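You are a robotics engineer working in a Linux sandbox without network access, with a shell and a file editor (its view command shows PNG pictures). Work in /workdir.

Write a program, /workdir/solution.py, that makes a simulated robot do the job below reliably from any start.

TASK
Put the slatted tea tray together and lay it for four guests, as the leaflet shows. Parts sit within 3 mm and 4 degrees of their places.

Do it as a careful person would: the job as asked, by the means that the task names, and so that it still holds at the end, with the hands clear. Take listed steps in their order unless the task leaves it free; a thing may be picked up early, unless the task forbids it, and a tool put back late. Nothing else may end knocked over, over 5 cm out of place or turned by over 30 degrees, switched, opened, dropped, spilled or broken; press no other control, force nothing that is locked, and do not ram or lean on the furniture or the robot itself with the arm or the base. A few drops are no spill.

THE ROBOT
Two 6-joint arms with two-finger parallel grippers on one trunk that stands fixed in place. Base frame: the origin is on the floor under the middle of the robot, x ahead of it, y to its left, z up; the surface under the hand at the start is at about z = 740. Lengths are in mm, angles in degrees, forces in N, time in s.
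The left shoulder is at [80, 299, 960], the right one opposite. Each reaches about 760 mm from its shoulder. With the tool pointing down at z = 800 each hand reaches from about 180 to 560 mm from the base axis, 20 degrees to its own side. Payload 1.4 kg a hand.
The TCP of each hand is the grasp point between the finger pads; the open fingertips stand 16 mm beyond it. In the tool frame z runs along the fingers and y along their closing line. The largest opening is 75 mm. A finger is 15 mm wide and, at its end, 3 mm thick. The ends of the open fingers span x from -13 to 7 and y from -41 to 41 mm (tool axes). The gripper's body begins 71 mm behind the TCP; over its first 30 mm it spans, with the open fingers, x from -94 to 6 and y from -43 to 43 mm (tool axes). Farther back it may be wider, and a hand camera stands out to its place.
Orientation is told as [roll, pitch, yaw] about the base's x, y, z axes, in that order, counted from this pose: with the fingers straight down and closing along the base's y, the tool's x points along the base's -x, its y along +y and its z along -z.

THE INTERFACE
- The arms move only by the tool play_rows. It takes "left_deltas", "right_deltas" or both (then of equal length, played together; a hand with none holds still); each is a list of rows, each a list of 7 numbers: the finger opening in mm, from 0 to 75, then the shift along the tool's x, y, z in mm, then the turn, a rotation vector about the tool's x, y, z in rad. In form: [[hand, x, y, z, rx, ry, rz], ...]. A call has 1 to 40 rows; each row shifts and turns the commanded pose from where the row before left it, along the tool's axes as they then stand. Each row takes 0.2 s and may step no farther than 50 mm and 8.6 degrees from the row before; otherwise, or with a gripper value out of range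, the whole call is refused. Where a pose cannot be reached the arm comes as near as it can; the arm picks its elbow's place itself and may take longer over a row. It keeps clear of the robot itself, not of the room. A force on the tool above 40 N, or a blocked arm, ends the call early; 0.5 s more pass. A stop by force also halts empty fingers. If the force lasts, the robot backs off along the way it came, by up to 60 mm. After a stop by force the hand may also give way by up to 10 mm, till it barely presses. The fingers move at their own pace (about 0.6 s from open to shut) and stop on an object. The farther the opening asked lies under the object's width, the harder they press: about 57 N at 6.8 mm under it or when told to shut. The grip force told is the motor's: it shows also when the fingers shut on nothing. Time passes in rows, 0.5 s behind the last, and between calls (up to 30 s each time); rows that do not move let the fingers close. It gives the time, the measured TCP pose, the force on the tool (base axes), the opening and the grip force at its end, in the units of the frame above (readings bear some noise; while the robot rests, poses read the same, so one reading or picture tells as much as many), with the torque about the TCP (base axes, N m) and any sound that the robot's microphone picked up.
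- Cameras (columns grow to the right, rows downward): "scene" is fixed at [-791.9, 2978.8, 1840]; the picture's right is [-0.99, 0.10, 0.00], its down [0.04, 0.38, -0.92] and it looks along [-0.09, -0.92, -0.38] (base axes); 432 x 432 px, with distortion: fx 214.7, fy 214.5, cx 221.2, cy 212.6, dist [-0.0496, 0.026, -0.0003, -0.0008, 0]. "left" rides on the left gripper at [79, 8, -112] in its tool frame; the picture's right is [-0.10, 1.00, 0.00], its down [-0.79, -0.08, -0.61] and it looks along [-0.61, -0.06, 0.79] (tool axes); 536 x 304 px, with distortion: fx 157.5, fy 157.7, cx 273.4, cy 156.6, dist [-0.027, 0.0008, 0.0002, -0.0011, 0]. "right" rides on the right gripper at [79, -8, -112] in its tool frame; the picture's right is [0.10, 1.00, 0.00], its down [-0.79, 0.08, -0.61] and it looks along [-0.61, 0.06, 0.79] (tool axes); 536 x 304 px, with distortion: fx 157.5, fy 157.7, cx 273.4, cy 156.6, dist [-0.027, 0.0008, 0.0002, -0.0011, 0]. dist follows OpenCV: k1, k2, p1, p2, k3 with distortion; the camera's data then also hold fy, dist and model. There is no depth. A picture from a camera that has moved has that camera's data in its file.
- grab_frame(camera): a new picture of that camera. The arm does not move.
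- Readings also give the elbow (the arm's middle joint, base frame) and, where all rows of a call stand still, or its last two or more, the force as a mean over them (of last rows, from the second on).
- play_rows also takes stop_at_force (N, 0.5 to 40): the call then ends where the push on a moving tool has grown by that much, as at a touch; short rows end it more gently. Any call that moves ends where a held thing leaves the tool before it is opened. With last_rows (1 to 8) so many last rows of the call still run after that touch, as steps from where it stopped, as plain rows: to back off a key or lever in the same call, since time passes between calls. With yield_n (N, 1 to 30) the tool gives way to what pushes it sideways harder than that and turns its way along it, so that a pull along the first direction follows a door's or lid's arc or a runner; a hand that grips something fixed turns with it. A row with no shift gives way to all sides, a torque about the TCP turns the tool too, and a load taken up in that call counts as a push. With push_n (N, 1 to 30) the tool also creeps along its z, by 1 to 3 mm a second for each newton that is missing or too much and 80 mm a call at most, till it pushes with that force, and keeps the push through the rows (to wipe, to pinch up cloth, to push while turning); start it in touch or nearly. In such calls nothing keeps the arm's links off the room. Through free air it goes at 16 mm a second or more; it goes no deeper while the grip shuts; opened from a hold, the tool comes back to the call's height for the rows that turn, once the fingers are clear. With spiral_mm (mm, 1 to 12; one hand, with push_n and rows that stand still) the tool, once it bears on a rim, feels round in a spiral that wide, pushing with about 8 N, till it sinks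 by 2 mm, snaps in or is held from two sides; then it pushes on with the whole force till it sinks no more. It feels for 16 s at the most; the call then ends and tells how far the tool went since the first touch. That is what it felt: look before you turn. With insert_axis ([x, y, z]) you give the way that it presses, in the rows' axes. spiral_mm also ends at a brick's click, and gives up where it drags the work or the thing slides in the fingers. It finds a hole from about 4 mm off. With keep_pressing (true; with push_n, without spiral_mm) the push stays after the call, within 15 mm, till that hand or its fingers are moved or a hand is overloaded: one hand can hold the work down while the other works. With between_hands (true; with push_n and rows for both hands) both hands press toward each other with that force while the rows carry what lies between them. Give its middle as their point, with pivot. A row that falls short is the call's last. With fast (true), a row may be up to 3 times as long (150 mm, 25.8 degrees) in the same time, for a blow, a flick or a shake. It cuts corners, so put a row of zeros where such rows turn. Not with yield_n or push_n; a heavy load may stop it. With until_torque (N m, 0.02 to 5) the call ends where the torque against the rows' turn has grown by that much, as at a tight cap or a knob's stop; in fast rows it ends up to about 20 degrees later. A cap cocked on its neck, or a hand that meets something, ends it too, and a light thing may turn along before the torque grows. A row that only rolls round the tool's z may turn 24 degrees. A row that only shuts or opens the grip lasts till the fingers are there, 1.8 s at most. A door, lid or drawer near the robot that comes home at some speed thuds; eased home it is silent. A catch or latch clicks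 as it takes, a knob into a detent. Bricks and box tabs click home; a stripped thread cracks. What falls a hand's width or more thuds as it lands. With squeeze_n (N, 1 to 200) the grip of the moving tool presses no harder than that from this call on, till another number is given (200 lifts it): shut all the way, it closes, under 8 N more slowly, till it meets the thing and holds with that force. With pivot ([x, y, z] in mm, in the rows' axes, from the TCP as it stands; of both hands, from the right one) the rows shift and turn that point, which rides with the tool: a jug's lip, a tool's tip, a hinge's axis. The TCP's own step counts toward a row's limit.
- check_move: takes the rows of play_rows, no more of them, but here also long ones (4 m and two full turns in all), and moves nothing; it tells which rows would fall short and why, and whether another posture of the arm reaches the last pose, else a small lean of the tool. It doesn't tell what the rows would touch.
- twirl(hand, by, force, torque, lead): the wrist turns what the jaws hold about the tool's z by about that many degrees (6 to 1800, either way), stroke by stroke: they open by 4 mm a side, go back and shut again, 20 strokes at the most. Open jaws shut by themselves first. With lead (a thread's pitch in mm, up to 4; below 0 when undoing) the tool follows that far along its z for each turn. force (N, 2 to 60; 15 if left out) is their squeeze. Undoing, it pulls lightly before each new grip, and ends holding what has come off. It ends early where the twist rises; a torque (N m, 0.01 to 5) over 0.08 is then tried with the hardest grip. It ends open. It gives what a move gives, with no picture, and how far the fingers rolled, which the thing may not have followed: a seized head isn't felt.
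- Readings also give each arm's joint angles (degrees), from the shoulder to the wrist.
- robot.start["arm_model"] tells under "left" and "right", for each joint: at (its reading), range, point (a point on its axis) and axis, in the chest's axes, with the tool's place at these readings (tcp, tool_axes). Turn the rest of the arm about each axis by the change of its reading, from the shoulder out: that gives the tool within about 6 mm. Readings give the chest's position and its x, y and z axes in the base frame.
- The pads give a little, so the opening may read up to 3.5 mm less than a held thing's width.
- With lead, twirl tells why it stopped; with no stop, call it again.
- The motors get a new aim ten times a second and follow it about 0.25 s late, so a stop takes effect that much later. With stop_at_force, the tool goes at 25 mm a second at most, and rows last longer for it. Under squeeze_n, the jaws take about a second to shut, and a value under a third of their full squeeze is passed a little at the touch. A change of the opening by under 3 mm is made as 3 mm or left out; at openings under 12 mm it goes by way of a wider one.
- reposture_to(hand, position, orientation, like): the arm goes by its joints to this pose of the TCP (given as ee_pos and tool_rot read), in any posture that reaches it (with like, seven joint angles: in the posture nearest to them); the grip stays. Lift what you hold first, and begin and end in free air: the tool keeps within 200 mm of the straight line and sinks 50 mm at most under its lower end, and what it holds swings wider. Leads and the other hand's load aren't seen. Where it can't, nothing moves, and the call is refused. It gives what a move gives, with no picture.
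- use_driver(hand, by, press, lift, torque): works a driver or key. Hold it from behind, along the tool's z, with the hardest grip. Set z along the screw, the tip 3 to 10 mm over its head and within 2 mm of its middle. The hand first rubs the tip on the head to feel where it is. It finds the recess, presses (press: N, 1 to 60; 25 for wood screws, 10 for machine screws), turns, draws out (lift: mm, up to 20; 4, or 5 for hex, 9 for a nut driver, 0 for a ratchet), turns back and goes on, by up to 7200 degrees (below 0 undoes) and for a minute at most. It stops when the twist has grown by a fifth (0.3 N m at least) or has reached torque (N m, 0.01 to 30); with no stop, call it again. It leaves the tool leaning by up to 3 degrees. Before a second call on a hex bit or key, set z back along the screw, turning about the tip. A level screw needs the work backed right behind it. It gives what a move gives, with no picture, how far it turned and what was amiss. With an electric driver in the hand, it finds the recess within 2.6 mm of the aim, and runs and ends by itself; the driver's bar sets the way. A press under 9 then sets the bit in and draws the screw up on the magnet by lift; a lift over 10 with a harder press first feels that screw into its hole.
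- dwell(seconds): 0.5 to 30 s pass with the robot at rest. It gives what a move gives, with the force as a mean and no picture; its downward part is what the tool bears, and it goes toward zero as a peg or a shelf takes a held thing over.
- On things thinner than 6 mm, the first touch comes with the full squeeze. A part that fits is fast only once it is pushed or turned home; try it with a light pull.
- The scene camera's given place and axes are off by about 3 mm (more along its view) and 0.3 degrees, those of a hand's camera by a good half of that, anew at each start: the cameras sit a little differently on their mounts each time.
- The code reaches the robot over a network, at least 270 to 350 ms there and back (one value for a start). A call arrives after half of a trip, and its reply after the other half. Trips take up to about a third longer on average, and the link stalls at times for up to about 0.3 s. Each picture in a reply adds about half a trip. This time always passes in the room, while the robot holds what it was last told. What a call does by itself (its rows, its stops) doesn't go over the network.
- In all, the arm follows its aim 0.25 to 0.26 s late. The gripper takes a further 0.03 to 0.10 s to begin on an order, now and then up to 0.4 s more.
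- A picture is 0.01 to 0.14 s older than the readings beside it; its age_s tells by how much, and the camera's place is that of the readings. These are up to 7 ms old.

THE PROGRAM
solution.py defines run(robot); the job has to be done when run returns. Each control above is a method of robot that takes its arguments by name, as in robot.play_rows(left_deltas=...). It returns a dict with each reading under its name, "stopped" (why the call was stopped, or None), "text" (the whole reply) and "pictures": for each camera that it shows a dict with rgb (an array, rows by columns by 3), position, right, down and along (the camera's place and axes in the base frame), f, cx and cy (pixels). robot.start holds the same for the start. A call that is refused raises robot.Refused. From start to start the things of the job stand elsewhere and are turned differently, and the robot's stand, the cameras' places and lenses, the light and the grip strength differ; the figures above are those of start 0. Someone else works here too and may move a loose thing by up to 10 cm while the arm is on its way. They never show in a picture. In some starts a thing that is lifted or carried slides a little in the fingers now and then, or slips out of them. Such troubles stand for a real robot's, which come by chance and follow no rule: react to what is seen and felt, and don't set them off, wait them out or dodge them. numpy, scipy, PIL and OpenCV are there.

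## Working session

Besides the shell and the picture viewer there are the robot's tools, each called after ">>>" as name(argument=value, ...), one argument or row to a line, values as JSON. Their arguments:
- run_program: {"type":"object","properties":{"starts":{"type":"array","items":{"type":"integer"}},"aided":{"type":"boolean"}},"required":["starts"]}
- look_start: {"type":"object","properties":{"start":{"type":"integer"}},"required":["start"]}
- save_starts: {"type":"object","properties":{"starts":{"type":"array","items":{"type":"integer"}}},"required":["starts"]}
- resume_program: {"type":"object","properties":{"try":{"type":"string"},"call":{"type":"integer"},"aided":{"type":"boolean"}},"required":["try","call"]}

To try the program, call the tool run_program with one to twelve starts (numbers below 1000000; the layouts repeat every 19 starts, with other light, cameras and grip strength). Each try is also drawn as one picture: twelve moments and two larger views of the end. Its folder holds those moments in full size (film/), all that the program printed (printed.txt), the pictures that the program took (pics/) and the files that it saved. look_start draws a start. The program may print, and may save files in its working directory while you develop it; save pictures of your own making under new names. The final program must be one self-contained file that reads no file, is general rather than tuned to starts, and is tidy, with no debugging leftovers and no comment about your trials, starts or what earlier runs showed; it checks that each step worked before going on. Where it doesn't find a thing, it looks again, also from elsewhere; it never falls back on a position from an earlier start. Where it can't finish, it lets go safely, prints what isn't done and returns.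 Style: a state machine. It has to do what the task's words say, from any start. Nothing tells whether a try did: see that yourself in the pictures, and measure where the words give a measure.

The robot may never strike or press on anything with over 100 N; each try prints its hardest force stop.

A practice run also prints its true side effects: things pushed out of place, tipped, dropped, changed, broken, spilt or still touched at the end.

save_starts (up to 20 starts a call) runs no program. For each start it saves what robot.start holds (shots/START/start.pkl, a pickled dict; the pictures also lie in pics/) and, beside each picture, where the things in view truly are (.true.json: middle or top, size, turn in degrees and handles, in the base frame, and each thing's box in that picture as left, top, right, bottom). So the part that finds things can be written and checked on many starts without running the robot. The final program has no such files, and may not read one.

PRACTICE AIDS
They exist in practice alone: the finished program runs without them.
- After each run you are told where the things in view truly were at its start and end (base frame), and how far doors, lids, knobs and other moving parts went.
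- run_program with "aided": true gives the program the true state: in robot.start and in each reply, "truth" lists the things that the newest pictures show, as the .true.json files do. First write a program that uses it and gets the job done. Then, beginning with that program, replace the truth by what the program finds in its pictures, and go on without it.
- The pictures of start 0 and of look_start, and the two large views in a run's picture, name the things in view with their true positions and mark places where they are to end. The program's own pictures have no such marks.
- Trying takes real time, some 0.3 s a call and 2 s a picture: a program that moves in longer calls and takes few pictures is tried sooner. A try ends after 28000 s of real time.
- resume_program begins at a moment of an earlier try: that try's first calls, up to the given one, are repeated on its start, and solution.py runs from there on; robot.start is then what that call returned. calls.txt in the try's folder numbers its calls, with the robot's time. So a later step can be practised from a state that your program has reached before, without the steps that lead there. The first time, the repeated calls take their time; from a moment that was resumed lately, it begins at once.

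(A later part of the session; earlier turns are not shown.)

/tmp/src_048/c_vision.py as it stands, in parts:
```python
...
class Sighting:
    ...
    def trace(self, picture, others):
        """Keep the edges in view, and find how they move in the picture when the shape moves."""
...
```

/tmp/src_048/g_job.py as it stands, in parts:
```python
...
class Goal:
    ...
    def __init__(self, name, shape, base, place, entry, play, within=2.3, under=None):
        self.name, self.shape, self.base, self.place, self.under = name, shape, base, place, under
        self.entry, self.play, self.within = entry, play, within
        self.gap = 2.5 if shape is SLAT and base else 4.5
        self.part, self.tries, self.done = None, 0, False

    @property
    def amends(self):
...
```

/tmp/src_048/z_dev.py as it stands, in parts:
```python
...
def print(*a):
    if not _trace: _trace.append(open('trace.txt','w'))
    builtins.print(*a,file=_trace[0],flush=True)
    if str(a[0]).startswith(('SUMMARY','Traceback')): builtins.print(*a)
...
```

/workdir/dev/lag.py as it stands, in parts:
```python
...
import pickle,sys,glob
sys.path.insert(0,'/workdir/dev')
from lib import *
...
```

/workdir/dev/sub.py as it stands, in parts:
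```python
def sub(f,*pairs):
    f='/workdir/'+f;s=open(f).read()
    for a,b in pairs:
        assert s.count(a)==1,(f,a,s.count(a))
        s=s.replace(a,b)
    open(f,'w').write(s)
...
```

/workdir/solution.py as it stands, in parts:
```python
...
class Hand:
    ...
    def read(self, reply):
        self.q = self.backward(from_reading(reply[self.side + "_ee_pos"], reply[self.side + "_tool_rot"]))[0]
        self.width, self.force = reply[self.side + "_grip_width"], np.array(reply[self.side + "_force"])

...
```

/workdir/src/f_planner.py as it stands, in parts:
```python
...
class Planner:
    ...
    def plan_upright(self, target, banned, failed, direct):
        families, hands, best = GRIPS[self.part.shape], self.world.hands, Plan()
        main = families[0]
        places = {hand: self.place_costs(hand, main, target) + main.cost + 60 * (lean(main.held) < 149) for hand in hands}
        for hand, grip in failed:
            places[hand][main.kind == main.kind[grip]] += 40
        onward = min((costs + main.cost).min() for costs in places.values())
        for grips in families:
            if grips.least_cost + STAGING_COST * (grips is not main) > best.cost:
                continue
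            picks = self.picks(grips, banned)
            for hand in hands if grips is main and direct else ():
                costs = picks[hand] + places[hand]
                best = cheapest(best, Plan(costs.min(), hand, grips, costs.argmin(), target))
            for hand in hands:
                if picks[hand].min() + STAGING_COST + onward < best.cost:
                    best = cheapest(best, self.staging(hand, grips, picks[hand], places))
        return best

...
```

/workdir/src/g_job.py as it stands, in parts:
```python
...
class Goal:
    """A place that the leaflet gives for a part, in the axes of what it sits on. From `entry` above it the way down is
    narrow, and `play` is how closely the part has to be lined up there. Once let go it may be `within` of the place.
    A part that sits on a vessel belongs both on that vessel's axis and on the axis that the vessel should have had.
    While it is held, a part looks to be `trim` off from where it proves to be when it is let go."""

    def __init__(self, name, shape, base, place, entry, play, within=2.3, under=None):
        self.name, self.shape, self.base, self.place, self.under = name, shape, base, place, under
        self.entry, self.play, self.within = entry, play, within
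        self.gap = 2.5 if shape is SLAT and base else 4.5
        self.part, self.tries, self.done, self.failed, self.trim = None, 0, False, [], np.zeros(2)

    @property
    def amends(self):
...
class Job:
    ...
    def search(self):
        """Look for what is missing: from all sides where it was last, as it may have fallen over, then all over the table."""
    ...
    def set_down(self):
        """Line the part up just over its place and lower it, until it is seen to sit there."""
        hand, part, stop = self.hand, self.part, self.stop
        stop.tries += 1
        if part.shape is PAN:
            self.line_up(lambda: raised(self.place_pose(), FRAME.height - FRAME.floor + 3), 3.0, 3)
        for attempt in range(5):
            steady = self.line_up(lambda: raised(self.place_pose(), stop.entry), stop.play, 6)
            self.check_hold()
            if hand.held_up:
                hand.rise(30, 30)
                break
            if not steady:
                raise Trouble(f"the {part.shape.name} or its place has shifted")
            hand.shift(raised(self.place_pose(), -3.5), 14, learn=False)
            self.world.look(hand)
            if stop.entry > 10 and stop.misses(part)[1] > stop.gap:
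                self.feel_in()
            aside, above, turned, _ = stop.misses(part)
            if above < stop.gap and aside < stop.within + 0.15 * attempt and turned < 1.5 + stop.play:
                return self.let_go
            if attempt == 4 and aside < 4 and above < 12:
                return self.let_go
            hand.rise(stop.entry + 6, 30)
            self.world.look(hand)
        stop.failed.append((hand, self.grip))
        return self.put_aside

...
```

```bash
cd /workdir && cat > /tmp/ilc.py <<'E'
import re,glob,sys,numpy as np
pairs={};first={}
for f in sorted(glob.glob('/workdir/runs/04[3-9]_*/trace.txt')):
    shape=None;seq=[];state=''
    def flush():
        t=[]
        for i in range(1,len(seq)):
            (s0,p0),(s1,p1)=seq[i-1],seq[i]
            entry={'pan':19,'slat':16,'sieve':18,'lid':13}.get(shape,7)
            nxt=seq[i+1] if i+1<len(seq) else None
            touch=s1!='feel' and p0[2]>entry-4 and (p1[2]<2.5 or nxt and nxt[0]=='feel')
            if touch: t.append((p0[:2],p1[:2]))
        if t: first.setdefault(shape,[]).append(np.r_[t[0][0],t[0][1],len(t)])
        for a,b in zip(t,t[1:]): pairs.setdefault(shape,[]).append(np.r_[a[1],b[1],a[1]-a[0],b[1]-b[0]])
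    for l in open(f):
        m=re.match(r'\s+\d+s (\w+) ?(.*)',l)
        if m:
            if m[1]=='feel_in': state='feel';continue
            if seq: flush();seq=[]
            state=m[1]
            if state=='reach': w=m[2].split();shape=w[1] if w[0]=='drip' else w[0]
            continue
        m=re.search(r'est \[([^\]]*)\]',l)
        if m and state in('set_down','feel','after'):
            seq.append((state,np.array(m[1].split(),float)))
            if state=='feel': state='after'
np.set_printoptions(precision=2,suppress=True,linewidth=200)
for k,a in pairs.items():
    a=np.array(a);f=np.array(first[k]);g=(a[:,:2]*a[:,2:4]).sum()/(a[:,:2]**2).sum();gd=(a[:,4:6]*a[:,2:4]).sum()/(a[:,4:6]**2).sum()
    rms=lambda x:np.sqrt((x**2).sum(1).mean()).round(2)
    print(k,'n',len(f),'touches',np.bincount(f[:,4].astype(int))[1:],'first rms lineup',rms(f[:,:2]),'touch',rms(f[:,2:4]),'| repeats',len(a),'gain',g.round(2),rms(a[:,2:4]),'->',rms(a[:,2:4]-g*a[:,:2]),'drift gain',gd.round(2),rms(a[:,2:4]-gd*a[:,4:6]))
E
python3 /tmp/ilc.py
```

```text
slat n 326 touches [231  63  17  12   3] first rms lineup 0.93 touch 2.11 | repeats 145 gain 0.15 1.67 -> 1.59 drift gain 0.16 1.6
pitcher n 83 touches [55 17  5  4  2] first rms lineup 0.93 touch 1.15 | repeats 47 gain 0.53 1.57 -> 1.21 drift gain 0.46 1.29
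teapot n 65 touches [35 19  8  3] first rms lineup 0.86 touch 1.37 | repeats 44 gain 0.03 1.52 -> 1.52 drift gain 0.09 1.51
cup n 250 touches [183  48  12   7] first rms lineup 0.87 touch 1.24 | repeats 93 gain 0.24 2.13 -> 2.07 drift gain 0.29 2.05
sieve n 73 touches [48 12  4  4  5] first rms lineup 0.97 touch 1.76 | repeats 52 gain 0.4 3.52 -> 3.22 drift gain 0.21 3.46
lid n 68 touches [40 10 10  2  6] first rms lineup 0.92 touch 1.84 | repeats 60 gain 0.74 2.28 -> 1.25 drift gain 0.69 1.41
pan n 67 touches [57  8  0  1  1] first rms lineup 1.24 touch 1.36 | repeats 15 gain 0.45 1.75 -> 1.36 drift gain 0.33 1.45
```

```bash
cd /workdir && ls v | head -50; ls; ls start0 start0/pics
```

```text
a.png
b.png
c1.png
c2.png
c3.png
c4.png
c5.png
c6.png
c_clay_teapot.png
c_clay_teapot_lid.png
c_tasting_cup.png
c_tea_pitcher.png
c_tea_sieve.png
leaf.npy
m0.png
m12.png
m16.png
m4.png
m8.png
map250.png
s_cup.png
s_lid.png
s_pitcher.png
s_sieve.png
s_teapot.png
build.py
dev
list_truth.py
mont.py
pics
runs
shots
show.py
showlog.py
solution.py
src
start0
v
start0:
pics

start0/pics:
000_left.json
000_left.png
000_right.json
000_right.png
000_scene.json
000_scene.png
```

```bash
cd /workdir; ls pics | head
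```

```text
(no output)
```

```bash
cd /workdir && cat > /tmp/e.py <<'E'
import sys;sys.path.insert(0,'/workdir/dev')
from sub import sub
sub('src/f_planner.py',
("""        for hand, grip in failed:
            places[hand][main.kind == main.kind[grip]] += 40
""","""        for hand, kind in failed:
            places[hand][main.kind == kind] += 40
"""))
sub('src/g_job.py',
("""    While it is held, a part looks to be `trim` off from where it proves to be when it is let go.\"\"\"
""","""    In the `hold` that was last tried, the part looked to be `trim` off from where it proved to be when it was let go.\"\"\"
"""),
("""        self.part, self.tries, self.done, self.failed, self.trim = None, 0, False, [], np.zeros(2)
""","""        self.part, self.tries, self.done = None, 0, False
        self.hold, self.trim, self.failed = None, np.zeros(2), []
"""),
("""        stop.tries += 1
""","""        hold = hand, self.grips.kind[self.grip]
        stop.tries, stop.hold, stop.trim = stop.tries + 1, hold, stop.trim * (hold == stop.hold)
"""),
("stop.failed.append((hand, self.grip))","stop.failed.append(hold)"))
E
python3 /tmp/e.py && cat src/a_geometry.py src/c_vision.py
```

```text
"""Put the slatted tea tray together and lay it for four guests.

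The hand cameras keep a model of the table up to date by fitting the parts' outlines to each picture; the same fit
calibrates the arms. A planner picks arm and grasp for each part, and a state machine works through the leaflet.
Lengths are in mm, angles in degrees, poses are 4 x 4 matrices in the base frame.
"""
from itertools import permutations, product
from typing import NamedTuple

import cv2
import numpy as np
from scipy.spatial.transform import Rotation

TABLE = 740.0
UP = np.array([0.0, 0.0, 1.0])


# ---------------------------------------------------------------------------------------------------------- geometry

def turn(axis, degrees):
    """Rotation matrices about a coordinate axis."""
    angle = np.radians(degrees)
    j, k = (axis + 1) % 3, (axis + 2) % 3
    R = np.zeros(np.shape(angle) + (3, 3))
    R[..., axis, axis] = 1
    R[..., j, j] = R[..., k, k] = np.cos(angle)
    R[..., k, j] = np.sin(angle)
    R[..., j, k] = -np.sin(angle)
    return R


def pose(position=(0, 0, 0), R=np.eye(3)):
    position = np.asarray(position, float)
    T = np.zeros(np.broadcast_shapes(position.shape[:-1], R.shape[:-2]) + (4, 4))
    T[..., :3, :3], T[..., :3, 3], T[..., 3, 3] = R, position, 1
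    return T


def flat(x, y, z, yaw=0.0):
    return pose(np.stack(np.broadcast_arrays(x, y, z), -1), turn(2, yaw))


def inverse(T):
    R = np.swapaxes(T[..., :3, :3], -1, -2)
    return pose(-(R @ T[..., :3, 3:])[..., 0], R)


def apply(T, points):
    return points @ np.swapaxes(T[..., :3, :3], -1, -2) + T[..., None, :3, 3]


def raised(T, height):
    return flat(0, 0, height) @ T


def nudge(x):
    """The pose made by a shift and a rotation vector."""
    x = np.array(x, float)
    return pose(x[..., :3], Rotation.from_rotvec(x[..., 3:], degrees=True).as_matrix())


def difference(A, B):
    """Shift and rotation vector that lead from pose A to pose B, in A's axes."""
    D = inverse(A) @ B
    return np.r_[D[:3, 3], Rotation.from_matrix(D[:3, :3]).as_rotvec(degrees=True)]


def heading(T):
    return np.degrees(np.arctan2(T[..., 1, 0] - T[..., 0, 1], T[..., 0, 0] + T[..., 1, 1]))


def lean(T):
    return np.degrees(np.arccos(np.clip(T[..., 2, 2], -1, 1)))


def upright(T):
    return flat(*T[:3, 3], heading(T))


def wrap(angle, period=360.0):
    return (angle + period / 2) % period - period / 2


def length(v):
    return np.sqrt((v * v).sum(-1))


def unit(v):
    return v / (length(v)[..., None] + 1e-12)


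def resample(corners, step):
    """Points at even distances along a polyline, and its direction there."""
    corners = np.array(corners, float)
    run = np.r_[0, np.cumsum(length(np.diff(corners, axis=0)))]
    n = max(1, round(run[-1] / step))
    at = (np.arange(n) + 0.5) * run[-1] / n
    before, here, after = (np.stack([np.interp(at + d, run, c) for c in corners.T], -1) for d in (-step, 0, step))
    return here, unit(after - before)


# ------------------------------------------------------------------------------------------------------------ vision

WOOD = np.array([128.0, 112.0, 92.0], np.float32)


def chroma(rgb):
    """Redness (against green) and coolness (blue against red) of each pixel."""
    r, g, b = np.moveaxis(np.log(rgb), -1, 0)
    return r - g + 0.85 * (b - g), b - r


class Picture:
    """A hand camera's picture, with its colours balanced on the table's wood and the gripper masked out."""

    def __init__(self, shot, wood):
        self.focal, self.middle = np.array([shot["f"], shot["fy"]]), np.array([shot["cx"], shot["cy"]])
        self.distortion = np.array(shot["dist"], float)
        self.up = np.array([shot[axis][2] for axis in ("right", "down", "along")])
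        rgb = shot["rgb"].astype(np.float32)
        self.size = np.array(rgb.shape[1::-1])
        soft = cv2.GaussianBlur(rgb, (0, 0), 1.0) + 2
        redness, coolness = chroma(soft)
        brown = (np.abs(redness + 0.025) < 0.07) & (np.abs(coolness + 0.4) < 0.27)
        self.wood = np.median(soft[brown], 0) if brown.sum() > 1500 else wood
        self.rgb = cv2.GaussianBlur(rgb, (0, 0), 0.6) * (WOOD / self.wood)
        redness, coolness = chroma(soft / self.wood)
        self.light = soft[..., 1] / self.wood[1]
        self.colours = {"red": (redness > 0.09) & (coolness < 0.45),
                        "yellow": (redness < -0.07) & (coolness < 0.2) & (self.light > 0.9),
                        "green": (redness < -0.15) & (coolness > 0.22),
                        "grey": (np.abs(redness) < 0.09) & (coolness > 0.25),
                        "wood": (np.abs(redness) < 0.06) & (np.abs(coolness) < 0.2) & (self.light > 0.45)}
        self.pale = self.colours["grey"] & (self.light > 1.2)
        self.blind, self.opening, self.mount = np.zeros(rgb.shape[:2], np.uint8), 0.0, np.eye(4)

    def project(self, Q):
        xy = Q[..., :2] / np.maximum(Q[..., 2:], 1.0)
        k1, k2, p1, p2, k3 = self.distortion
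        x, y = xy[..., 0], xy[..., 1]
        r2 = np.minimum(x * x + y * y, 8)
        bend = np.stack([2 * p1 * x * y + p2 * (r2 + 2 * x * x), p1 * (r2 + 2 * y * y) + 2 * p2 * x * y], -1)
        return (xy * (1 + r2 * (k1 + r2 * (k2 + r2 * k3)))[..., None] + bend) * self.focal + self.middle

    def rays(self, pixels):
        rays = np.c_[(pixels - self.middle) / self.focal, np.ones(len(pixels))] * 100
        for _ in range(6):
            rays[:, :2] += (pixels - self.project(rays)) / self.focal * 100
        return unit(rays)

    def paint(self, image, Q, value):
        """Fill the convex hull of points, given in the camera's axes."""
        Q = Q[Q[:, 2] > 10]
        if len(Q) > 2:
            corners = np.clip(self.project(Q), -3000, 3000).round().astype(np.int32)
            cv2.fillConvexPoly(image, cv2.convexHull(corners), value)

    def mask(self, gripper, opening, mount):
        self.opening, self.mount = opening, mount
        for solid in gripper.solids(opening)[:4]:
            for a, b in zip(solid, solid[1:]):
                self.paint(self.blind, apply(inverse(mount), np.vstack([a, b])), 1)
        self.blind = cv2.dilate(self.blind, np.ones((7, 7), np.uint8))

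    def lookup(self, image, pixels):
        at = np.clip(pixels.round(), 0, self.size - 1).astype(int)
        return image[at[..., 1], at[..., 0]]

    def shows(self, Q):
        pixels = self.project(Q)
        inside = (Q[:, 2] > 20) & (pixels > 3).all(1) & (pixels < self.size - 4).all(1)
        x, y, z = apply(self.mount, Q).T
        between_fingers = (np.abs(y) < self.opening / 2 - 1) & (self.opening > 25) & (x > -35) & (z > -45) & (z < 5)
        in_front = (x > 8) & (z < 10) | between_fingers
        return inside & (in_front | (self.lookup(self.blind, pixels) == 0))

    def steps(self, pixels, normals, contrast, reach):
        """The three likeliest colour steps along each normal: their offsets and their heights."""
        offsets = np.arange(-reach - 1, reach + 1.01, 0.5)
        across = pixels[:, None] + offsets[:, None] * normals[:, None]
        along = normals[:, None, ::-1] * (1, -1)
        colours = sum(cv2.remap(self.rgb, (across + k * along).astype(np.float32), None, cv2.INTER_CUBIC,
                                borderMode=cv2.BORDER_REPLICATE) for k in (-1, 0, 1)) / 3
        profile = (colours * contrast[:, None]).sum(2)
        fall = profile[:, :-2] - profile[:, 2:]
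        before, here, after = fall[:, :-2], fall[:, 1:-1], fall[:, 2:]
        height = np.where((here >= before) & (here > after) & (here > 2.5), here, 0)
        place = offsets[2:-2] + 0.25 * (before - after) / np.minimum(before - 2 * here + after, -1e-6)
        best = np.argsort(-np.sqrt(height) / (1 + (offsets[2:-2] / reach) ** 2), axis=1)[:, :3]
        return np.take_along_axis(place * (height > 0), best, 1), np.take_along_axis(height, best, 1)


class Sighting:
    """A shape at a pose in the camera's axes, and how well the picture bears it out."""

    def __init__(self, shape, seen):
        self.shape, self.seen, self.fitted = shape, seen, seen
        self.eye = inverse(seen)[:3, 3]

    def trace(self, picture, others):
        """Keep the edges in view, and find how they move in the picture when the shape moves."""
        E = self.shape.outline(self.eye, picture.up @ self.seen[:3, :3])
        Q = apply(self.seen, E[:, POINT])
        keep = picture.shows(Q)
        if not isinstance(self.shape, Gripper):
            keep &= ~hidden(self.shape, E[:, POINT], self.eye, -0.7)
        for shape, back in others:
            if keep.any():
                keep[keep] = ~hidden(shape, apply(back, Q[keep]), back[:3, 3], 1.5)
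            if isinstance(self.shape, shape.covers):
                keep &= shape.distance(apply(back, Q)) > 3.5
            if self.shape is LID and shape is TEAPOT:
                backed = shape.backs(E, back[:3, 3], back @ self.seen) & (E[:, CONTRAST] == CLAY).all(1)
                E[backed, POINT] -= 0.7 * E[backed, OUTWARD]
                E[backed, CONTRAST] = PALE
        self.share = keep.mean()
        self.edges = E = E[keep]
        Q = apply(self.seen, E[:, POINT])
        self.pixels = picture.project(Q)
        slope = np.stack([picture.project(Q + 0.01 * axis) - self.pixels for axis in self.seen[:3, :3].T], -1) * 100
        along, outward = (slope @ E[:, TANGENT, None])[..., 0], (slope @ E[:, OUTWARD, None])[..., 0]
        self.normals = unit(along[:, ::-1] * (1, -1))
        self.normals *= np.where((self.normals * outward).sum(1) < 0, -1, 1)[:, None]
        self.border = (E[:, CONTRAST] == self.shape.contrast).all(1)
        against_wall = (unit(Q) @ picture.up > -0.3) & picture.lookup(picture.pale, self.pixels + 5 * self.normals)
        E[self.border & against_wall, CONTRAST] = DARK
        self.flow = np.concatenate([slope, np.radians(np.cross(E[:, None, POINT], slope))], -1)
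        self.jacobian = (self.normals[:, None] @ self.flow)[:, 0]
        self.weight = np.minimum(1, 1.3 * length(along))

    def judge(self, picture, offset, weight, found):
        """Sum the edges up into what they say about the pose, and into the share that agrees in the worst direction."""
        J = self.jacobian
        self.information, self.pull = J.T @ (J * weight[:, None]), J.T @ (weight * offset)
        self.amount = self.weight.sum()
        planar = J[:, [0, 1, 5]] * (1, 1, 60 / max(self.shape.half)) if hasattr(self.shape, "half") else J[:, :3]
        whole, agreeing = (planar.T @ (planar * w[:, None]) + 0.3 * np.eye(3) for w in (self.weight, self.weight * found))
        self.support = np.linalg.eigvals(np.linalg.solve(whole, agreeing)).real.min()
        self.agreement = (self.weight * found).sum() / (self.amount + 1e-6)
        colour = picture.colours[COLOUR[self.shape.contrast]]
        inside, outside = (picture.lookup(colour, (self.pixels + d * self.normals)[self.border]) for d in (-2.5, 3))
        self.inside, self.outside = (a.sum() / (len(a) + 1e-6) for a in (inside, outside))
        self.hollow = (self.shape is LID and LID.opens_to(self.eye)
                       and np.median(picture.lookup(picture.light, picture.project(apply(self.seen, LID.dome)))) < 0.33)

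    def overlaps(self, other):
        """Whether both take the same patch of the picture for their own."""
        ours, theirs = (cv2.convexHull(s.pixels.astype(np.float32)) for s in (self, other))
        areas = sorted(map(cv2.contourArea, (ours, theirs)))
        return cv2.intersectConvexConvex(ours, theirs)[0] > 0.45 * areas[1]

    @property
    def good(self):
        return self.amount > 6 and self.support > 0.33 and self.agreement > 0.5 and not self.hollow


def pieces(mask):
    """The patches in a mask, both whole and cut apart at their necks."""
    found = []
    for size, least in ((1, 25), (7, 8), (13, 3), (21, 3)):
        disc = cv2.getStructuringElement(cv2.MORPH_ELLIPSE, (size, size))
        _, labels, stats, middles = cv2.connectedComponentsWithStats(cv2.erode(mask, disc))
        for label in np.flatnonzero(stats[1:, cv2.CC_STAT_AREA] > least) + 1:
            if all(length(middles[label] - middle) > 6 for middle in found):
                found.append(middles[label])
                yield cv2.dilate((labels == label).astype(np.uint8), disc)


def rough_alignment(picture, sightings, covariance):
    """The likely motion that best lays the outlines round patches of their own colour."""
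    root = np.linalg.cholesky(covariance + 1e-6 * np.eye(len(covariance)))
    rng, probes = np.random.default_rng(0), []
    stride = 1 + sum(len(s.pixels) for s in sightings) // 250
    for i, s in enumerate(sightings):
        image = cv2.blur(picture.colours[COLOUR[s.shape.contrast]].astype(np.float32), (5, 5))
        probes.append((image, s.pixels[::stride], s.normals[::stride], s.flow[::stride] @ root[6 * i:6 * i + 6]))
    flow = np.vstack([p[3].reshape(-1, len(root)) for p in probes])
    axes = np.linalg.svd(flow, full_matrices=False)[2][:6].T
    best = np.zeros((1, axes.shape[1]))
    for count, spread in ((1500, 1.0), (600, 0.3), (400, 0.12)):
        tries = np.vstack([best, best[rng.integers(len(best), size=count)] + spread * rng.normal(size=(count, best.shape[1]))])
        score = -0.6 * (tries ** 2).sum(1)
        for image, pixels, normals, flow in probes:
            moved = pixels + np.moveaxis(flow @ axes @ tries.T, -1, 0)
            score += (picture.lookup(image, moved - 2.5 * normals) - picture.lookup(image, moved + 2.5 * normals)).sum(1)
        best = tries[np.argsort(-score)[:12]]
    return root @ axes @ best[0]


def align(picture, guesses, covariance, others=()):
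    """Fit outlines to a picture. Guesses and others are (shape, pose in the camera's axes); others only hide things."""
    n = len(guesses)
    x = np.zeros(6 * n)

    def traced():
        sightings = [Sighting(shape, seen @ nudge(x[6 * i:6 * i + 6])) for i, (shape, seen) in enumerate(guesses)]
        backs = [(s.shape, inverse(s.seen)) for s in sightings] + [(shape, inverse(seen)) for shape, seen in others]
        for i, s in enumerate(sightings):
            s.trace(picture, backs[:i] + backs[i + 1:])
        return sightings, np.concatenate([np.full(len(s.pixels), i) for i, s in enumerate(sightings)])

    sightings, owner = traced()
    if len(owner) < 6:
        for s in sightings:
            s.judge(picture, *np.zeros((3, len(s.pixels))))
        return sightings
    blocks = covariance.reshape(n, 6, n, 6)[np.arange(n), :, np.arange(n)]
    doubt = np.concatenate([np.sqrt(((s.jacobian @ b) * s.jacobian).sum(1)) for s, b in zip(sightings, blocks)])
    if np.median(doubt) > 3:
        x = rough_alignment(picture, sightings, covariance)
        sightings, owner = traced()
    for stage, width in enumerate((np.clip(np.percentile(doubt, 90), 1.5, 3.5), 1.2)):
        if stage:
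            sightings, owner = traced()
        if not len(owner):
            break
        J, pixels, normals, density = (np.concatenate([getattr(s, a) for s in sightings])
                                       for a in ("jacobian", "pixels", "normals", "weight"))
        contrast = np.vstack([s.edges[:, CONTRAST] for s in sightings])
        places, heights = picture.steps(pixels, normals, contrast, round(2.5 * width))
        trust = (heights / (heights + 5)) ** 2 * np.sqrt(heights / (heights.max(1, keepdims=True) + 1e-6))
        full = np.zeros((len(J), n, 6))
        full[np.arange(len(J)), owner] = J
        full, start = full.reshape(len(J), -1), x.copy()
        for blur in np.geomspace(width, 0.7, 9):
            miss = places - (full @ (x - start))[:, None]
            likely = trust / (1 + (miss / blur) ** 2 / 3) ** 3
            offset = (likely * places).sum(1) / (likely.sum(1) + 1e-9)
            weight = density * likely.sum(1) / (likely.sum(1) + 0.15) / blur ** 2
            information = full.T @ (full * weight[:, None])
            x = covariance @ np.linalg.solve(np.eye(6 * n) + information @ covariance,
                                             full.T @ (weight * offset) + information @ start)
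    for i, s in enumerate(sightings):
        if not len(owner):
            s.judge(picture, *np.zeros((3, 0)))
            continue
        own = owner == i
        found = ((np.abs(miss[own]) < 0.8 + 0.4 * length(J[own, :3])[:, None]) & (heights[own] > 3)).any(1)
        s.judge(picture, offset[own], weight[own], found)
        s.fitted = s.seen @ nudge((x - start)[6 * i:6 * i + 6])
    return sightings
```

```bash
cd /workdir && cat src/b_shapes.py; cat build.py
```

```text
# ------------------------------------------------------------------------------------------------------------ shapes
# An edge is a row of: point, tangent, outward direction, and colour weights under which inside is brighter than outside.

POINT, TANGENT, OUTWARD, CONTRAST = slice(0, 3), slice(3, 6), slice(6, 9), slice(9, 12)
YELLOW, SHADED_YELLOW, STEEL = (0.4, 0.7, -0.7), (-0.3, 1.3, -1.15), (-0.6, 0.0, 0.9)
DARK_RED, PURPLE = (-0.3, -0.9, 0.7), (0.0, -1.35, 1.62)
CLAY, PALE, GREEN, BRIGHT, DARK = (1.1, -1.5, 0.1), (0.0, 0.3, 0.5), (-1.0, 0.7, 0.3), (0.25, 0.25, 0.25), (-0.3, -0.3, -0.3)
COLOUR = {YELLOW: "yellow", DARK_RED: "red", STEEL: "grey", CLAY: "red", GREEN: "green", DARK: "grey"}


def edges(points, tangents, outward, contrast):
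    return np.hstack(np.broadcast_arrays(points, tangents, np.array(outward, float), np.array(contrast, float)))


def line(a, b, outward, contrast, step=5.0):
    return edges(*resample([a, b], step), outward, contrast)


def rectangle(x, y, z, contrast, corner=2.0, step=5.0):
    return np.vstack([line((corner - x, s * y, z), (x - corner, s * y, z), (0, s, 0), contrast, step) for s in (-1, 1)]
                     + [line((s * x, corner - y, z), (s * x, y - corner, z), (s, 0, 0), contrast, step) for s in (-1, 1)])


def facing(E, eye, slant=0.16):
    """Which edges have a wall under them that the eye does more than graze."""
    return (unit(eye - E[:, POINT]) * E[:, OUTWARD]).sum(1) > slant


def head_on(E, eye):
    """Which edges on a wall round the z axis the eye sees from the front and from close by."""
    return ((unit(eye - E[:, POINT]) * unit(E[:, POINT] * (1, 1, 0))).sum(1) > 0.6) & (length(eye) < 220)


def loop(radius, z, n=40):
    """Points and tangents round the z axis; the radius is a number or a function of the angle."""
    def at(angle):
        r = radius(wrap(angle)) if callable(radius) else radius
        return np.c_[r * np.cos(np.radians(angle)), r * np.sin(np.radians(angle)), np.full(n, z)]
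    angle = np.arange(n) * 360.0 / n
    return at(angle), unit(at(angle + 1) - at(angle - 1))


def tube(curve, thickness, eye, side, contrast):
    """One side of the outline of a round bar that follows a curve; on a loop, side 1 is the outer one."""
    points, tangents = curve
    outward = side * unit(np.cross(tangents, eye - points))
    return edges(points + outward * np.reshape(thickness, (-1, 1)), tangents, outward, contrast)


def outer_edge(ring, thickness, eye, contrast):
    """The outer side of a level loop, seen from above or from below."""
    return tube(ring, thickness, eye, 1 if eye[2] > ring[0][0, 2] else -1, contrast)


def box_distance(P, middle, half):
    d = np.abs(P - middle) - half
    return length(np.maximum(d, 0)) + np.minimum(d.max(-1), 0)


class Lathe:
    """A solid of revolution, given as (radius, height) from the bottom up."""

    def __init__(self, *profile):
        self.r, self.z = np.array(profile, float).T
        self.samples, along = resample(profile, 1.0)
        self.normals = np.c_[along[:, 1], -along[:, 0]]
        self.foot = loop(np.interp(2, self.z, self.r), 2, 28)

    def distance(self, P):
        slope = np.interp(P[..., 2], self.samples[:, 1], np.maximum(self.normals[:, 0], 0.6))
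        side = (length(P[..., :2]) - np.interp(P[..., 2], self.z, self.r)) * slope
        ends = np.maximum(P[..., 2] - self.z[-1], self.z[0] - P[..., 2])
        return np.hypot(np.maximum(side, 0), np.maximum(ends, 0)) + np.minimum(np.maximum(side, ends), 0)

    def outline(self, eye, contrast, step=3.5):
        (r, z), (nr, nz) = self.samples.T, self.normals.T
        cosine = (nr * r + nz * (z - eye[2])) / (nr * length(eye[:2]) + 1e-9)
        seen = (np.abs(cosine) < 0.985) & (z > 3)
        rows = [outer_edge(self.foot, 0, eye, contrast) if eye[2] < 0.45 * length(eye) else np.zeros((0, 12))]
        for side in (-1, 1) if seen.sum() > 2 else ():
            angle = np.arctan2(eye[1], eye[0]) + side * np.arccos(cosine[seen])
            ring = np.c_[np.cos(angle), np.sin(angle)]
            points, normals = np.c_[ring * r[seen, None], z[seen]], np.c_[ring * nr[seen, None], nz[seen]]
            run = np.r_[0, np.cumsum(length(np.diff(points, axis=0)))]
            keep = np.unique(run // step, return_index=True)[1]
            rows.append(edges(points, unit(np.cross(normals, eye - points)), normals, contrast)[keep])
        return np.vstack(rows)


class Shape:
    """A kind of part, standing on z = 0. Its period is the turn after which it looks the same (0: any turn), its waist
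    the height of the middle of what one sees of it, its skin a grid of points on its upper side and its surface a cloud
    all round it. Its rests are the leans at which it lies still. In its place it may cover the rim of another kind."""
    count, period, covers, rests, most_lean = 1, 0, (), (0,), 180

    def __init__(self):
        x, y = (np.linspace(-h, h, int(h / 0.75) + 1) for h in self.half)
        skin = np.stack(np.meshgrid(x, y, self.height + 1.0), -1).reshape(-1, 3)
        falling = np.arange(len(skin))
        while len(falling):
            gap = self.distance(skin[falling])
            falling = falling[(gap > 0.3) & (skin[falling, 2] > 0)]
            skin[falling, 2] -= np.maximum(0.25, 0.8 * self.distance(skin[falling]))
        self.skin = skin[skin[:, 2] > 0]
        self.middle = np.array([0, 0, self.height / 2])
        self.wobble = 57 / np.array([max(self.half[1], self.height / 2), max(self.half[0], self.height / 2), max(self.half)])
        rng = np.random.default_rng(0)
        cloud = self.middle + rng.uniform(-1, 1, (50000, 3)) * (*self.half, self.height / 2)
        self.surface = cloud[np.abs(self.distance(cloud) + 0.5) < 0.7][:4000]
        self.extremes = np.unique(self.surface[(self.surface @ rng.normal(size=(3, 150))).argmax(0)], axis=0)

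    def backs(self, E, eye, T=np.eye(4)):
        """Which edges the eye sees in front of this shape; T leads from their axes to the shape's."""
        points = apply(T, E[:, POINT] + E[:, OUTWARD])[:, None]
        return self.distance(points + unit(points - eye) * np.arange(5.0, 60, 5)[:, None]).min(1, initial=1.0) < 0

    def rim(self, curve, thickness, eye):
        E = outer_edge(curve, thickness, eye, self.contrast)
        own = self.backs(E, eye)
        E[own, POINT] -= 0.35 * E[own, OUTWARD]
        E[own, CONTRAST] = BRIGHT
        return E[~own | self.opens_to(eye)]

    def opens_to(self, eye):
        return eye[2] - self.height > 0.15 * length(eye)

    def flanks(self, E, eye):
        return E[~self.backs(E, eye)]


class Frame(Shape):
    name, half, height, waist, period, contrast = "frame", (136, 88), 48, 24, 180, DARK_RED
    inner, ledge, ledge_top, floor = (120.3, 80.4), 69.5, 36.0, 7.8

    def __init__(self):
        super().__init__()
        ledges = [line((x - 14, s * self.ledge, self.ledge_top), (x + 14, s * self.ledge, self.ledge_top), (0, s, 0), BRIGHT, 9)
                  for x in range(-100, 101, 40) for s in (-1, 1)]
        inner = np.vstack([rectangle(*self.inner, self.height - 0.4, BRIGHT, 4, 7), *ledges])
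        inner[:, OUTWARD] *= -1
        self.brinks = np.vstack([inner, rectangle(135.8, 88.2, self.height - 0.4, BRIGHT, 4, 9)])

    def distance(self, P):
        block = box_distance(P, (0, 0, self.height / 2), (*self.half, self.height / 2))
        well = box_distance(P, (0, 0, self.floor + 500), (self.inner[0], self.ledge, 500))
        pockets = box_distance(P, (0, 0, self.ledge_top + 500), (*self.inner, 500))
        return np.maximum(block, -np.minimum(well, pockets))

    def outline(self, eye, up):
        """The border against the table, and the edges at which a light top meets a dark wall. A wall that the eye only
        grazes mirrors the table, so that the top is told from it by its hue alone."""
        top, foot = (rectangle(135.6, 88.1, z, self.contrast, 4, 7) for z in (self.height - 0.4, 0.4))
        grazed = facing(top, eye, 0.035) & ~facing(top, eye)
        top[grazed, POINT] -= 1.15 * top[grazed, OUTWARD]
        top[grazed, CONTRAST] = PURPLE
        return np.vstack([top[~facing(top, eye)], foot[facing(top, eye)], self.brinks[facing(self.brinks, eye)]])


class Pan(Shape):
    name, half, height, waist, period, contrast = "drip pan", (117, 67), 25, 20, 180, STEEL
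    wall, fin, most_lean = 22.5, (29.0, 3.0), 35

    def distance(self, P):
        walls = box_distance(P[..., :2], 0, self.half) + 0.3 * (self.wall - P[..., 2])
        shell = np.maximum(np.maximum(walls, np.abs(P[..., 2] - self.wall / 2) - self.wall / 2), np.minimum(-walls, P[..., 2]) - 2)
        return np.minimum(shell, box_distance(P, (0, 0, self.height / 2), (*self.fin, self.height / 2)))

    def outline(self, eye, up):
        return rectangle(*self.half, self.wall, self.contrast, 14, 6)


class Slat(Shape):
    name, half, height, waist, period, contrast, count, covers = "slat", (15, 79), 12, 11, 180, YELLOW, 6, Frame
    rests, most_lean = (0, 90), 110

    def distance(self, P):
        return box_distance(P, (0, 0, self.height / 2), (*self.half, self.height / 2))

    def outline(self, eye, up):
        """The border round the faces that are turned up, since only these stand out from the table."""
        half, normals = np.array([14.85, 78.9, 6]), np.vstack([np.eye(3), -np.eye(3)])
        lit = (normals @ up > 0.13) & (normals @ (eye - self.middle) > np.tile(half, 2)) | (normals @ up == np.abs(up).max())
        sides = [(self.middle + (a + b) * half, np.cross(a, b) * (half - 2), b) for a, b in product(normals[lit], normals[~lit])]
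        E = np.vstack([line(at - along, at + along, outward, self.contrast, 5.5) for at, along, outward in sides if along.any()])
        E[facing(E, eye) & (E[:, OUTWARD][:, 1] != 0) & (length(eye) < 220), CONTRAST] = BRIGHT
        shaded = E[(E[:, POINT][:, 1] * np.sign(eye[1]) < -78) & (length(eye) < 220)]
        shaded[:, CONTRAST] = SHADED_YELLOW
        return np.vstack([E, shaded])


class Teapot(Shape):
    name, half, height, waist, period, contrast = "teapot", (59, 29), 57, 27, 360, CLAY
    body = Lathe((17, 0), (24, 6), (27.7, 13), (28.8, 20), (28, 30), (23.7, 43), (19.8, 53), (19.5, 57))
    spout = resample([(25.8, 0, 22), (36, 0, 25), (43.1, 0, 33.9), (47.3, 0, 45.4), (54.2, 0, 54.6)], 3.5)
    handle = resample([(-22.7, 0, 42.8), (-34, 0, 47.5), (-46, 0, 45.7), (-52, 0, 35), (-48.5, 0, 25), (-40.2, 0, 17.6),
                       (-27.5, 0, 15)], 3.5)
    bars = ((spout, np.linspace(6.5, 3.2, len(spout[0]))), (handle, np.full(len(handle[0]), 3.2)))
    mouth, rests = loop(17.9, 56.4, 28), (0, 72, 94, 110, 180)

    def distance(self, P):
        d = self.body.distance(P)
        for (points, _), thickness in self.bars:
            d = np.minimum(d, (length(P[..., None, :] - points[::2]) - thickness[::2]).min(-1))
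        return d

    def outline(self, eye, up):
        bars = [tube(curve, thickness, eye, side, CLAY) for curve, thickness in self.bars for side in (-1, 1)]
        border = self.flanks(np.vstack([self.body.outline(eye, CLAY), outer_edge(self.mouth, 1.3, eye, CLAY), *bars]), eye)
        return np.vstack([border, tube(self.mouth, 1.3, eye, -1, (0.7, 0, 0))]) if self.opens_to(eye) else border


class Pitcher(Shape):
    name, half, height, waist, period, contrast = "pitcher", (32, 28), 66, 36, 360, GREEN
    body = Lathe((19, 0), (22.4, 6), (26.6, 14), (28.1, 22), (26.9, 34), (25.5, 48), (24.6, 57), (25.5, 66))
    mouth, rests = loop(lambda angle: 24.3 + 6.1 * np.exp(-(angle / 17) ** 2), 66.3, 56), (0, 94, 180)

    def distance(self, P):
        return np.minimum(self.body.distance(P), length(P - (27, 0, 62)) - 4)

    def outline(self, eye, up):
        inner = tube(self.mouth, 1.5, eye, -1, BRIGHT)
        return np.vstack([self.flanks(self.body.outline(eye, GREEN), eye), self.rim(self.mouth, 1.2, eye),
                          inner[(inner[:, POINT][:, :2] @ unit(eye[:2]) > -5) & self.opens_to(eye)]])


class Sieve(Shape):
    name, half, height, waist, contrast, covers, plug = "sieve", (29, 29), 26, 25, STEEL, Pitcher, 14
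    body = Lathe((16, 0), (19, 13.5), (27.5, 14.5), (29, 26))
    mouth, rests = loop(28.6, 26.3, 44), (0, 50, 180)

    def distance(self, P):
        return self.body.distance(P)

    def outline(self, eye, up):
        mouth = outer_edge(self.mouth, 0.7, eye, STEEL)
        return mouth if eye[2] > 0 else self.flanks(np.vstack([mouth, self.body.outline(eye, STEEL)]), eye)


class Lid(Shape):
    name, half, height, waist, contrast, covers, plug = "lid", (21, 21), 29, 11, CLAY, Teapot, 8
    body = Lathe((15.5, 0), (15.5, 8), (21, 8.2), (21, 10.5), (5, 17), (4.5, 18), (6, 21), (6, 26), (4, 29))
    brim, dome, rests = loop(19.9, 8.8, 36), loop(12, 14, 12)[0], (0, 130)

    def distance(self, P):
        return self.body.distance(P)

    def outline(self, eye, up):
        if not self.opens_to(eye):
            return self.flanks(np.vstack([outer_edge(self.brim, 1.2, eye, CLAY), self.body.outline(eye, CLAY)]), eye)
        ray = unit(eye - (0, 0, 23))
        across = unit(np.cross(UP, ray))
        angle = np.radians(np.linspace(-60, 60, 7))[:, None]
        outward = np.cos(angle) * np.cross(across, ray) + np.sin(angle) * across
        return np.vstack([tube(self.brim, 1.2, eye, 1, CLAY), edges((0, 0, 23) + 7 * outward, np.cross(ray, outward), outward, DARK)])


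class Cup(Shape):
    name, half, height, waist, contrast, count = "cup", (24, 24), 32, 23, STEEL, 4
    body = Lathe((12.5, 0), (12.5, 3), (16.9, 6), (21, 12), (21.4, 20), (22.7, 27), (24.2, 32))
    mouth, rests = loop(23.1, 32.2, 36), (0, 55, 80, 180)
    band = np.vstack([edges(*loop(22.1, 23.8, 36), UP, BRIGHT), edges(*loop(22.9, 27.8, 36), -UP, BRIGHT)])

    def distance(self, P):
        return self.body.distance(P)

    def outline(self, eye, up):
        """Where the dark band round the wall shows well, it stands in for the faint edge of the rim just over it."""
        rim = self.rim(self.mouth, 1.2, eye)
        faint = head_on(rim, eye) & (rim[:, CONTRAST] == BRIGHT).all(1)
        return np.vstack([self.flanks(self.body.outline(eye, STEEL), eye), rim[~faint], self.band[head_on(self.band, eye)]])


SHAPES = FRAME, PAN, SLAT, TEAPOT, PITCHER, SIEVE, LID, CUP = (
    Frame(), Pan(), Slat(), Teapot(), Pitcher(), Sieve(), Lid(), Cup())


class Gripper:
    """A gripper in its tool frame; the right one mirrors the left. A section is (z, least x, most x, least y, most y)."""
    contrast = DARK

    def __init__(self, sign):
        self.sign = sign

    def solids(self, opening):
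        """Both fingers, the near rack, the body, the far rack, the wrist and the camera, as corners of runs of sections."""
        h = opening / 2
        finger = np.array([(16, -5, 6.5, h, h + 3), (-10, -23, 6.5, h, h + 7.7), (-40, -45, 6.5, h, h + 20.5),
                           (-48, -94, 6.5, h, h + 25), (-70, -94, 6.5, h, h + 25)])
        solids = [finger, finger * (1, 1, 1, -1, -1), [(-62, -12, 5, h - 35, h), (-75, -12, 5, h - 35, h)],
                  [(-71, -94, 4, -37, 43), (-92, -94, 4, -37, 43), (-135, -76, -12, -32, 32)],
                  [(-62, -94, -76, -h, 35 - h), (-75, -94, -76, -h, 35 - h)],
                  [(-135, -80, -8, -36, 36), (-215, -105, 5, -50, 50)],
                  [(-100, 64, 86, -8, 24), (-118, 64, 96, -8, 24), (-145, -10, 80, -16, 24)]]
        return [np.array([[(x0, y0, z), (x1, y0, z), (x1, y1, z), (x0, y1, z)] for z, x0, x1, y0, y1 in solid])
                * (1, self.sign, 1) for solid in solids]

    def cloud(self, opening):
        """Points all over the surface, denser towards the fingertips."""
        points = []
        for solid in self.solids(opening):
            for a, b in zip(solid, solid[1:]):
                step = 5 if a[0, 2] > 0 else 12 if a[0, 2] > -50 else 22
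                for share in np.linspace(0, 1, int(abs(a[0, 2] - b[0, 2]) / step) + 2):
                    ring = a + (b - a) * share
                    points += [np.linspace(p, q, int(length(p - q) / step) + 1, endpoint=False)
                               for p, q in zip(ring, np.roll(ring, -1, 0))]
        return np.unique(np.vstack(points).round(1), axis=0)

    def outline(self, eye, up):
        """What the hand's own camera sees of the wide open gripper."""
        E = np.vstack([line(a, b, outward, DARK, 3.0) for a, b, outward in GRIPPER_EDGES])
        E[:, 1:9:3] *= self.sign
        return E

    def distance(self, P):
        return np.full(P.shape[:-1], np.inf)


GRIPPER_EDGES = (
    ((6.2, -40.8, 14.8), (6.2, -44.7, -7.2), (0, -1, 0)), ((6.2, -46.0, -12.2), (6.2, -62.1, -50.7), (0, -1, 0)),
    ((6.2, 40.9, 14.8), (6.2, 44.8, -7.2), (0, 1, 0)), ((6.2, 46.1, -12.2), (6.2, 60.2, -46.2), (0, 1, 0)),
    ((6.2, -39.4, 16.3), (6.2, -37.8, 16.3), (0, 0, 1)), ((6.2, 39.8, 16.3), (6.2, 38.2, 16.3), (0, 0, 1)),
    ((-6.8, -36.5, 10.3), (-42.8, -37.1, -39.2), (0, 1, 0)), ((-8.8, 36.9, 6.8), (-32.8, 37.5, -29.2), (0, -1, 0)),
    ((2.2, -63.6, -60.7), (-28.8, -63.4, -60.7), (0, -1, 0)), ((2.2, 62.2, -69.2), (-22.8, 62.1, -69.2), (0, 1, 0)),
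    ((6.2, 61.4, -51.2), (6.2, 61.4, -66.2), (0, 1, 0)), ((5.2, 2.3, -65.2), (5.2, 2.6, -71.2), (0, -1, 0)),
    ((5.2, 6.2, -62.2), (5.2, 24.2, -62.1), (0, 0, 1)), ((3.2, -17.8, -71.9), (3.2, 0.2, -71.9), (0, 0, 1)))


def hidden(shape, points, eye, margin):
    """Which points the shape hides from the eye, or nearly so; all are in the shape's own axes."""
    way = eye - points
    way[np.abs(way) < 1e-6] = 1e-6
    low, high = np.r_[-np.array(shape.half), 0] - 2, np.r_[shape.half, shape.height] + 2
    a, b = (low - points) / way, (high - points) / way
    first = np.maximum(np.minimum(a, b).max(1), 3 / length(way))
    last = np.minimum(np.maximum(a, b).min(1), 1)
    hit = np.flatnonzero(first < last)
    share = first[hit, None] + (last - first)[hit, None] * np.linspace(0, 1, 16) ** 1.5
    allowed = np.minimum(margin, 0.15 * share * length(way)[hit, None] - 1.2)
    result = np.zeros(len(points), bool)
    result[hit] = (shape.distance(points[hit, None] + way[hit, None] * share[..., None]) < allowed).any(1)
    return result

import glob,sys
files=sorted(glob.glob('/workdir/src/[a-y]_*.py'))+([] if 'final' in sys.argv else ['/workdir/src/z_dev.py'])+[f'/workdir/src/zz_{a}.txt' for a in sys.argv[1:] if a!='final']
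open('/workdir/solution.py','w').write('\n'.join(open(f).read().rstrip()+'\n' for f in files))
```

```bash
cd /workdir && python3 build.py final && python3 - <<'E'
import ast,re,collections
src=open('solution.py').read();tree=ast.parse(src)
words=collections.Counter(re.findall(r'[A-Za-z_]\w*',re.sub(r'"""[\s\S]*?"""|#.*','',src)))
names=set()
for n in ast.walk(tree):
    if isinstance(n,(ast.FunctionDef,ast.ClassDef)): names.add(n.name)
    if isinstance(n,ast.Name) and isinstance(n.ctx,ast.Store): names.add(n.id)
    if isinstance(n,ast.Attribute) and isinstance(n.ctx,ast.Store): names.add(n.attr)
    if isinstance(n,ast.alias): names.add(n.asname or n.name)
print('once:',[n for n in names if words[n]<2])
loads={n.attr for n in ast.walk(tree) if isinstance(n,ast.Attribute) and isinstance(n.ctx,ast.Load)}
print('attrs never read:',{n.attr for n in ast.walk(tree) if isinstance(n,ast.Attribute) and isinstance(n.ctx,ast.Store)}-loads)
for f in ast.walk(tree):
    if isinstance(f,ast.FunctionDef):
        st={n.id for n in ast.walk(f) if isinstance(n,ast.Name) and isinstance(n.ctx,ast.Store)}|{a.arg for a in f.args.args};ld={n.id for n in ast.walk(f) if isinstance(n,ast.Name) and isinstance(n.ctx,ast.Load)}
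        if st-ld-{'_','self'}: print(f.name,st-ld-{'_','self'})
print(len(src.splitlines()),'lines; longest',max(map(len,src.splitlines())),'; >130:',sum(len(l)>130 for l in src.splitlines()))
print([l for l in src.splitlines() if re.search(r'truth|aided|start \d|trial|debug|open\(|pickle',l)])
E
ls runs/042_start*/ | head -12; cat runs/042_start*/printed.txt | head; ls runs/049_start263
```

```text
once: ['force']
attrs never read: {'force'}
outline {'up'}
outline {'eye', 'up'}
outline {'up'}
outline {'up'}
outline {'up'}
outline {'up'}
outline {'up'}
outline {'eye', 'up'}
start {'leaning'}
2307 lines; longest 141 ; >130: 14
[]
runs/042_start304/:
calls.txt
film
film.png
pics
printed.txt
solution.py

runs/042_start305/:
calls.txt
film
film.png
The tray is laid.
The tray is laid.
The tray is laid.
set_down: the sieve or its place has shifted
The tray is laid.
The tray is laid.
The tray is laid.
The tray is laid.
The tray is laid.
The tray is laid.
calls.txt
film
film.png
log.pkl
pics
printed.txt
solution.py
trace.txt
```

```bash
cd /workdir && grep -l Traceback runs/*/trace.txt runs/*/printed.txt 2>/dev/null | cut -d/ -f2 | sort -u | tr '\n' ' '; echo; grep -h -E "^[A-Za-z_.]*(Error|error)" runs/*/printed.txt | cut -c1-150 | sort | uniq -c; awk 'length>130{print FILENAME": "FNR": "$0}' src/[a-g]*.py
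```

```text
009_start0 009_start15 009_start7 013_start16 017_start8 036_start224 037_start204 
      1 AttributeError: 'NoneType' object has no attribute 'shift'
      2 KeyError: 'right'
src/b_shapes.py: 166:         shell = np.maximum(np.maximum(walls, np.abs(P[..., 2] - self.wall / 2) - self.wall / 2), np.minimum(-walls, P[..., 2]) - 2)
src/b_shapes.py: 255:         return np.vstack([tube(self.brim, 1.2, eye, 1, CLAY), edges((0, 0, 23) + 7 * outward, np.cross(ray, outward), outward, DARK)])
src/d_arm.py: 95:         """Readings for a pose. A straight elbow reads forces that are not there, so the tool rather leans outward about its tip."""
src/e_world.py: 198:         """Take a picture, follow the known parts in it, and search it for the lost ones, but for a kind that may have fallen over."""
src/e_world.py: 269:         faint = s.inside > (0.5 if part.fallen else 0.35 if steepness < 0.42 else 1) or self.is_capped(part) and s.agreement > 0.25
src/e_world.py: 308:             tries, scores = self.compare(hand, picture, part, inverse(hand.pose) @ part.pose @ turns, (0.7, 0.7, 0.7, 0.7, 0.7, 6))
src/e_world.py: 406:             T = T @ pose(part.shape.middle) @ nudge(np.r_[0, 0, 0, np.degrees(np.cross(UP, T[2, :3]) * T[2, 2])]) @ pose(-part.shape.middle)
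src/e_world.py: 431:         white = (spots[..., 1] > 200) & (self.white > self.bare) & (cv2.dilate(self.occupied.astype(np.uint8), np.ones((3, 3))) == 0)
src/e_world.py: 457:         self.heights, self.table, self.rng = relief(self.parts), world.table() & world.among_kit(world.cells), np.random.default_rng(0)
src/e_world.py: 514:             steps[..., 3:] = steps[..., 5:] * T[:, None, 2, :3] * self.shape.wobble[2] if at_rest else steps[..., 3:] * self.shape.wobble
src/f_planner.py: 164:         self.tops = {margin: np.maximum(leaflet, grown(np.maximum(parts, trunk), margin // (1 + cut))) for margin in (0, 4, 10, 20)}
src/f_planner.py: 225:             best = cheapest(best, *(Plan(costs.min(), hand, grips, costs.argmin()) for hand, costs in self.picks(grips, banned).items()))
src/f_planner.py: 291:         attitudes, lying = [nudge(np.r_[0, 0, 0, unit(np.cross(held[:3, 2], -UP)) * left]) for left in lefts], pose(R=self.part.pose[:3, :3])
src/g_job.py: 411:             ends = apply(hand.pose, np.zeros((1, 3))) if self.part.parent is not hand else apply(self.part.pose, sole(self.part.shape))
```

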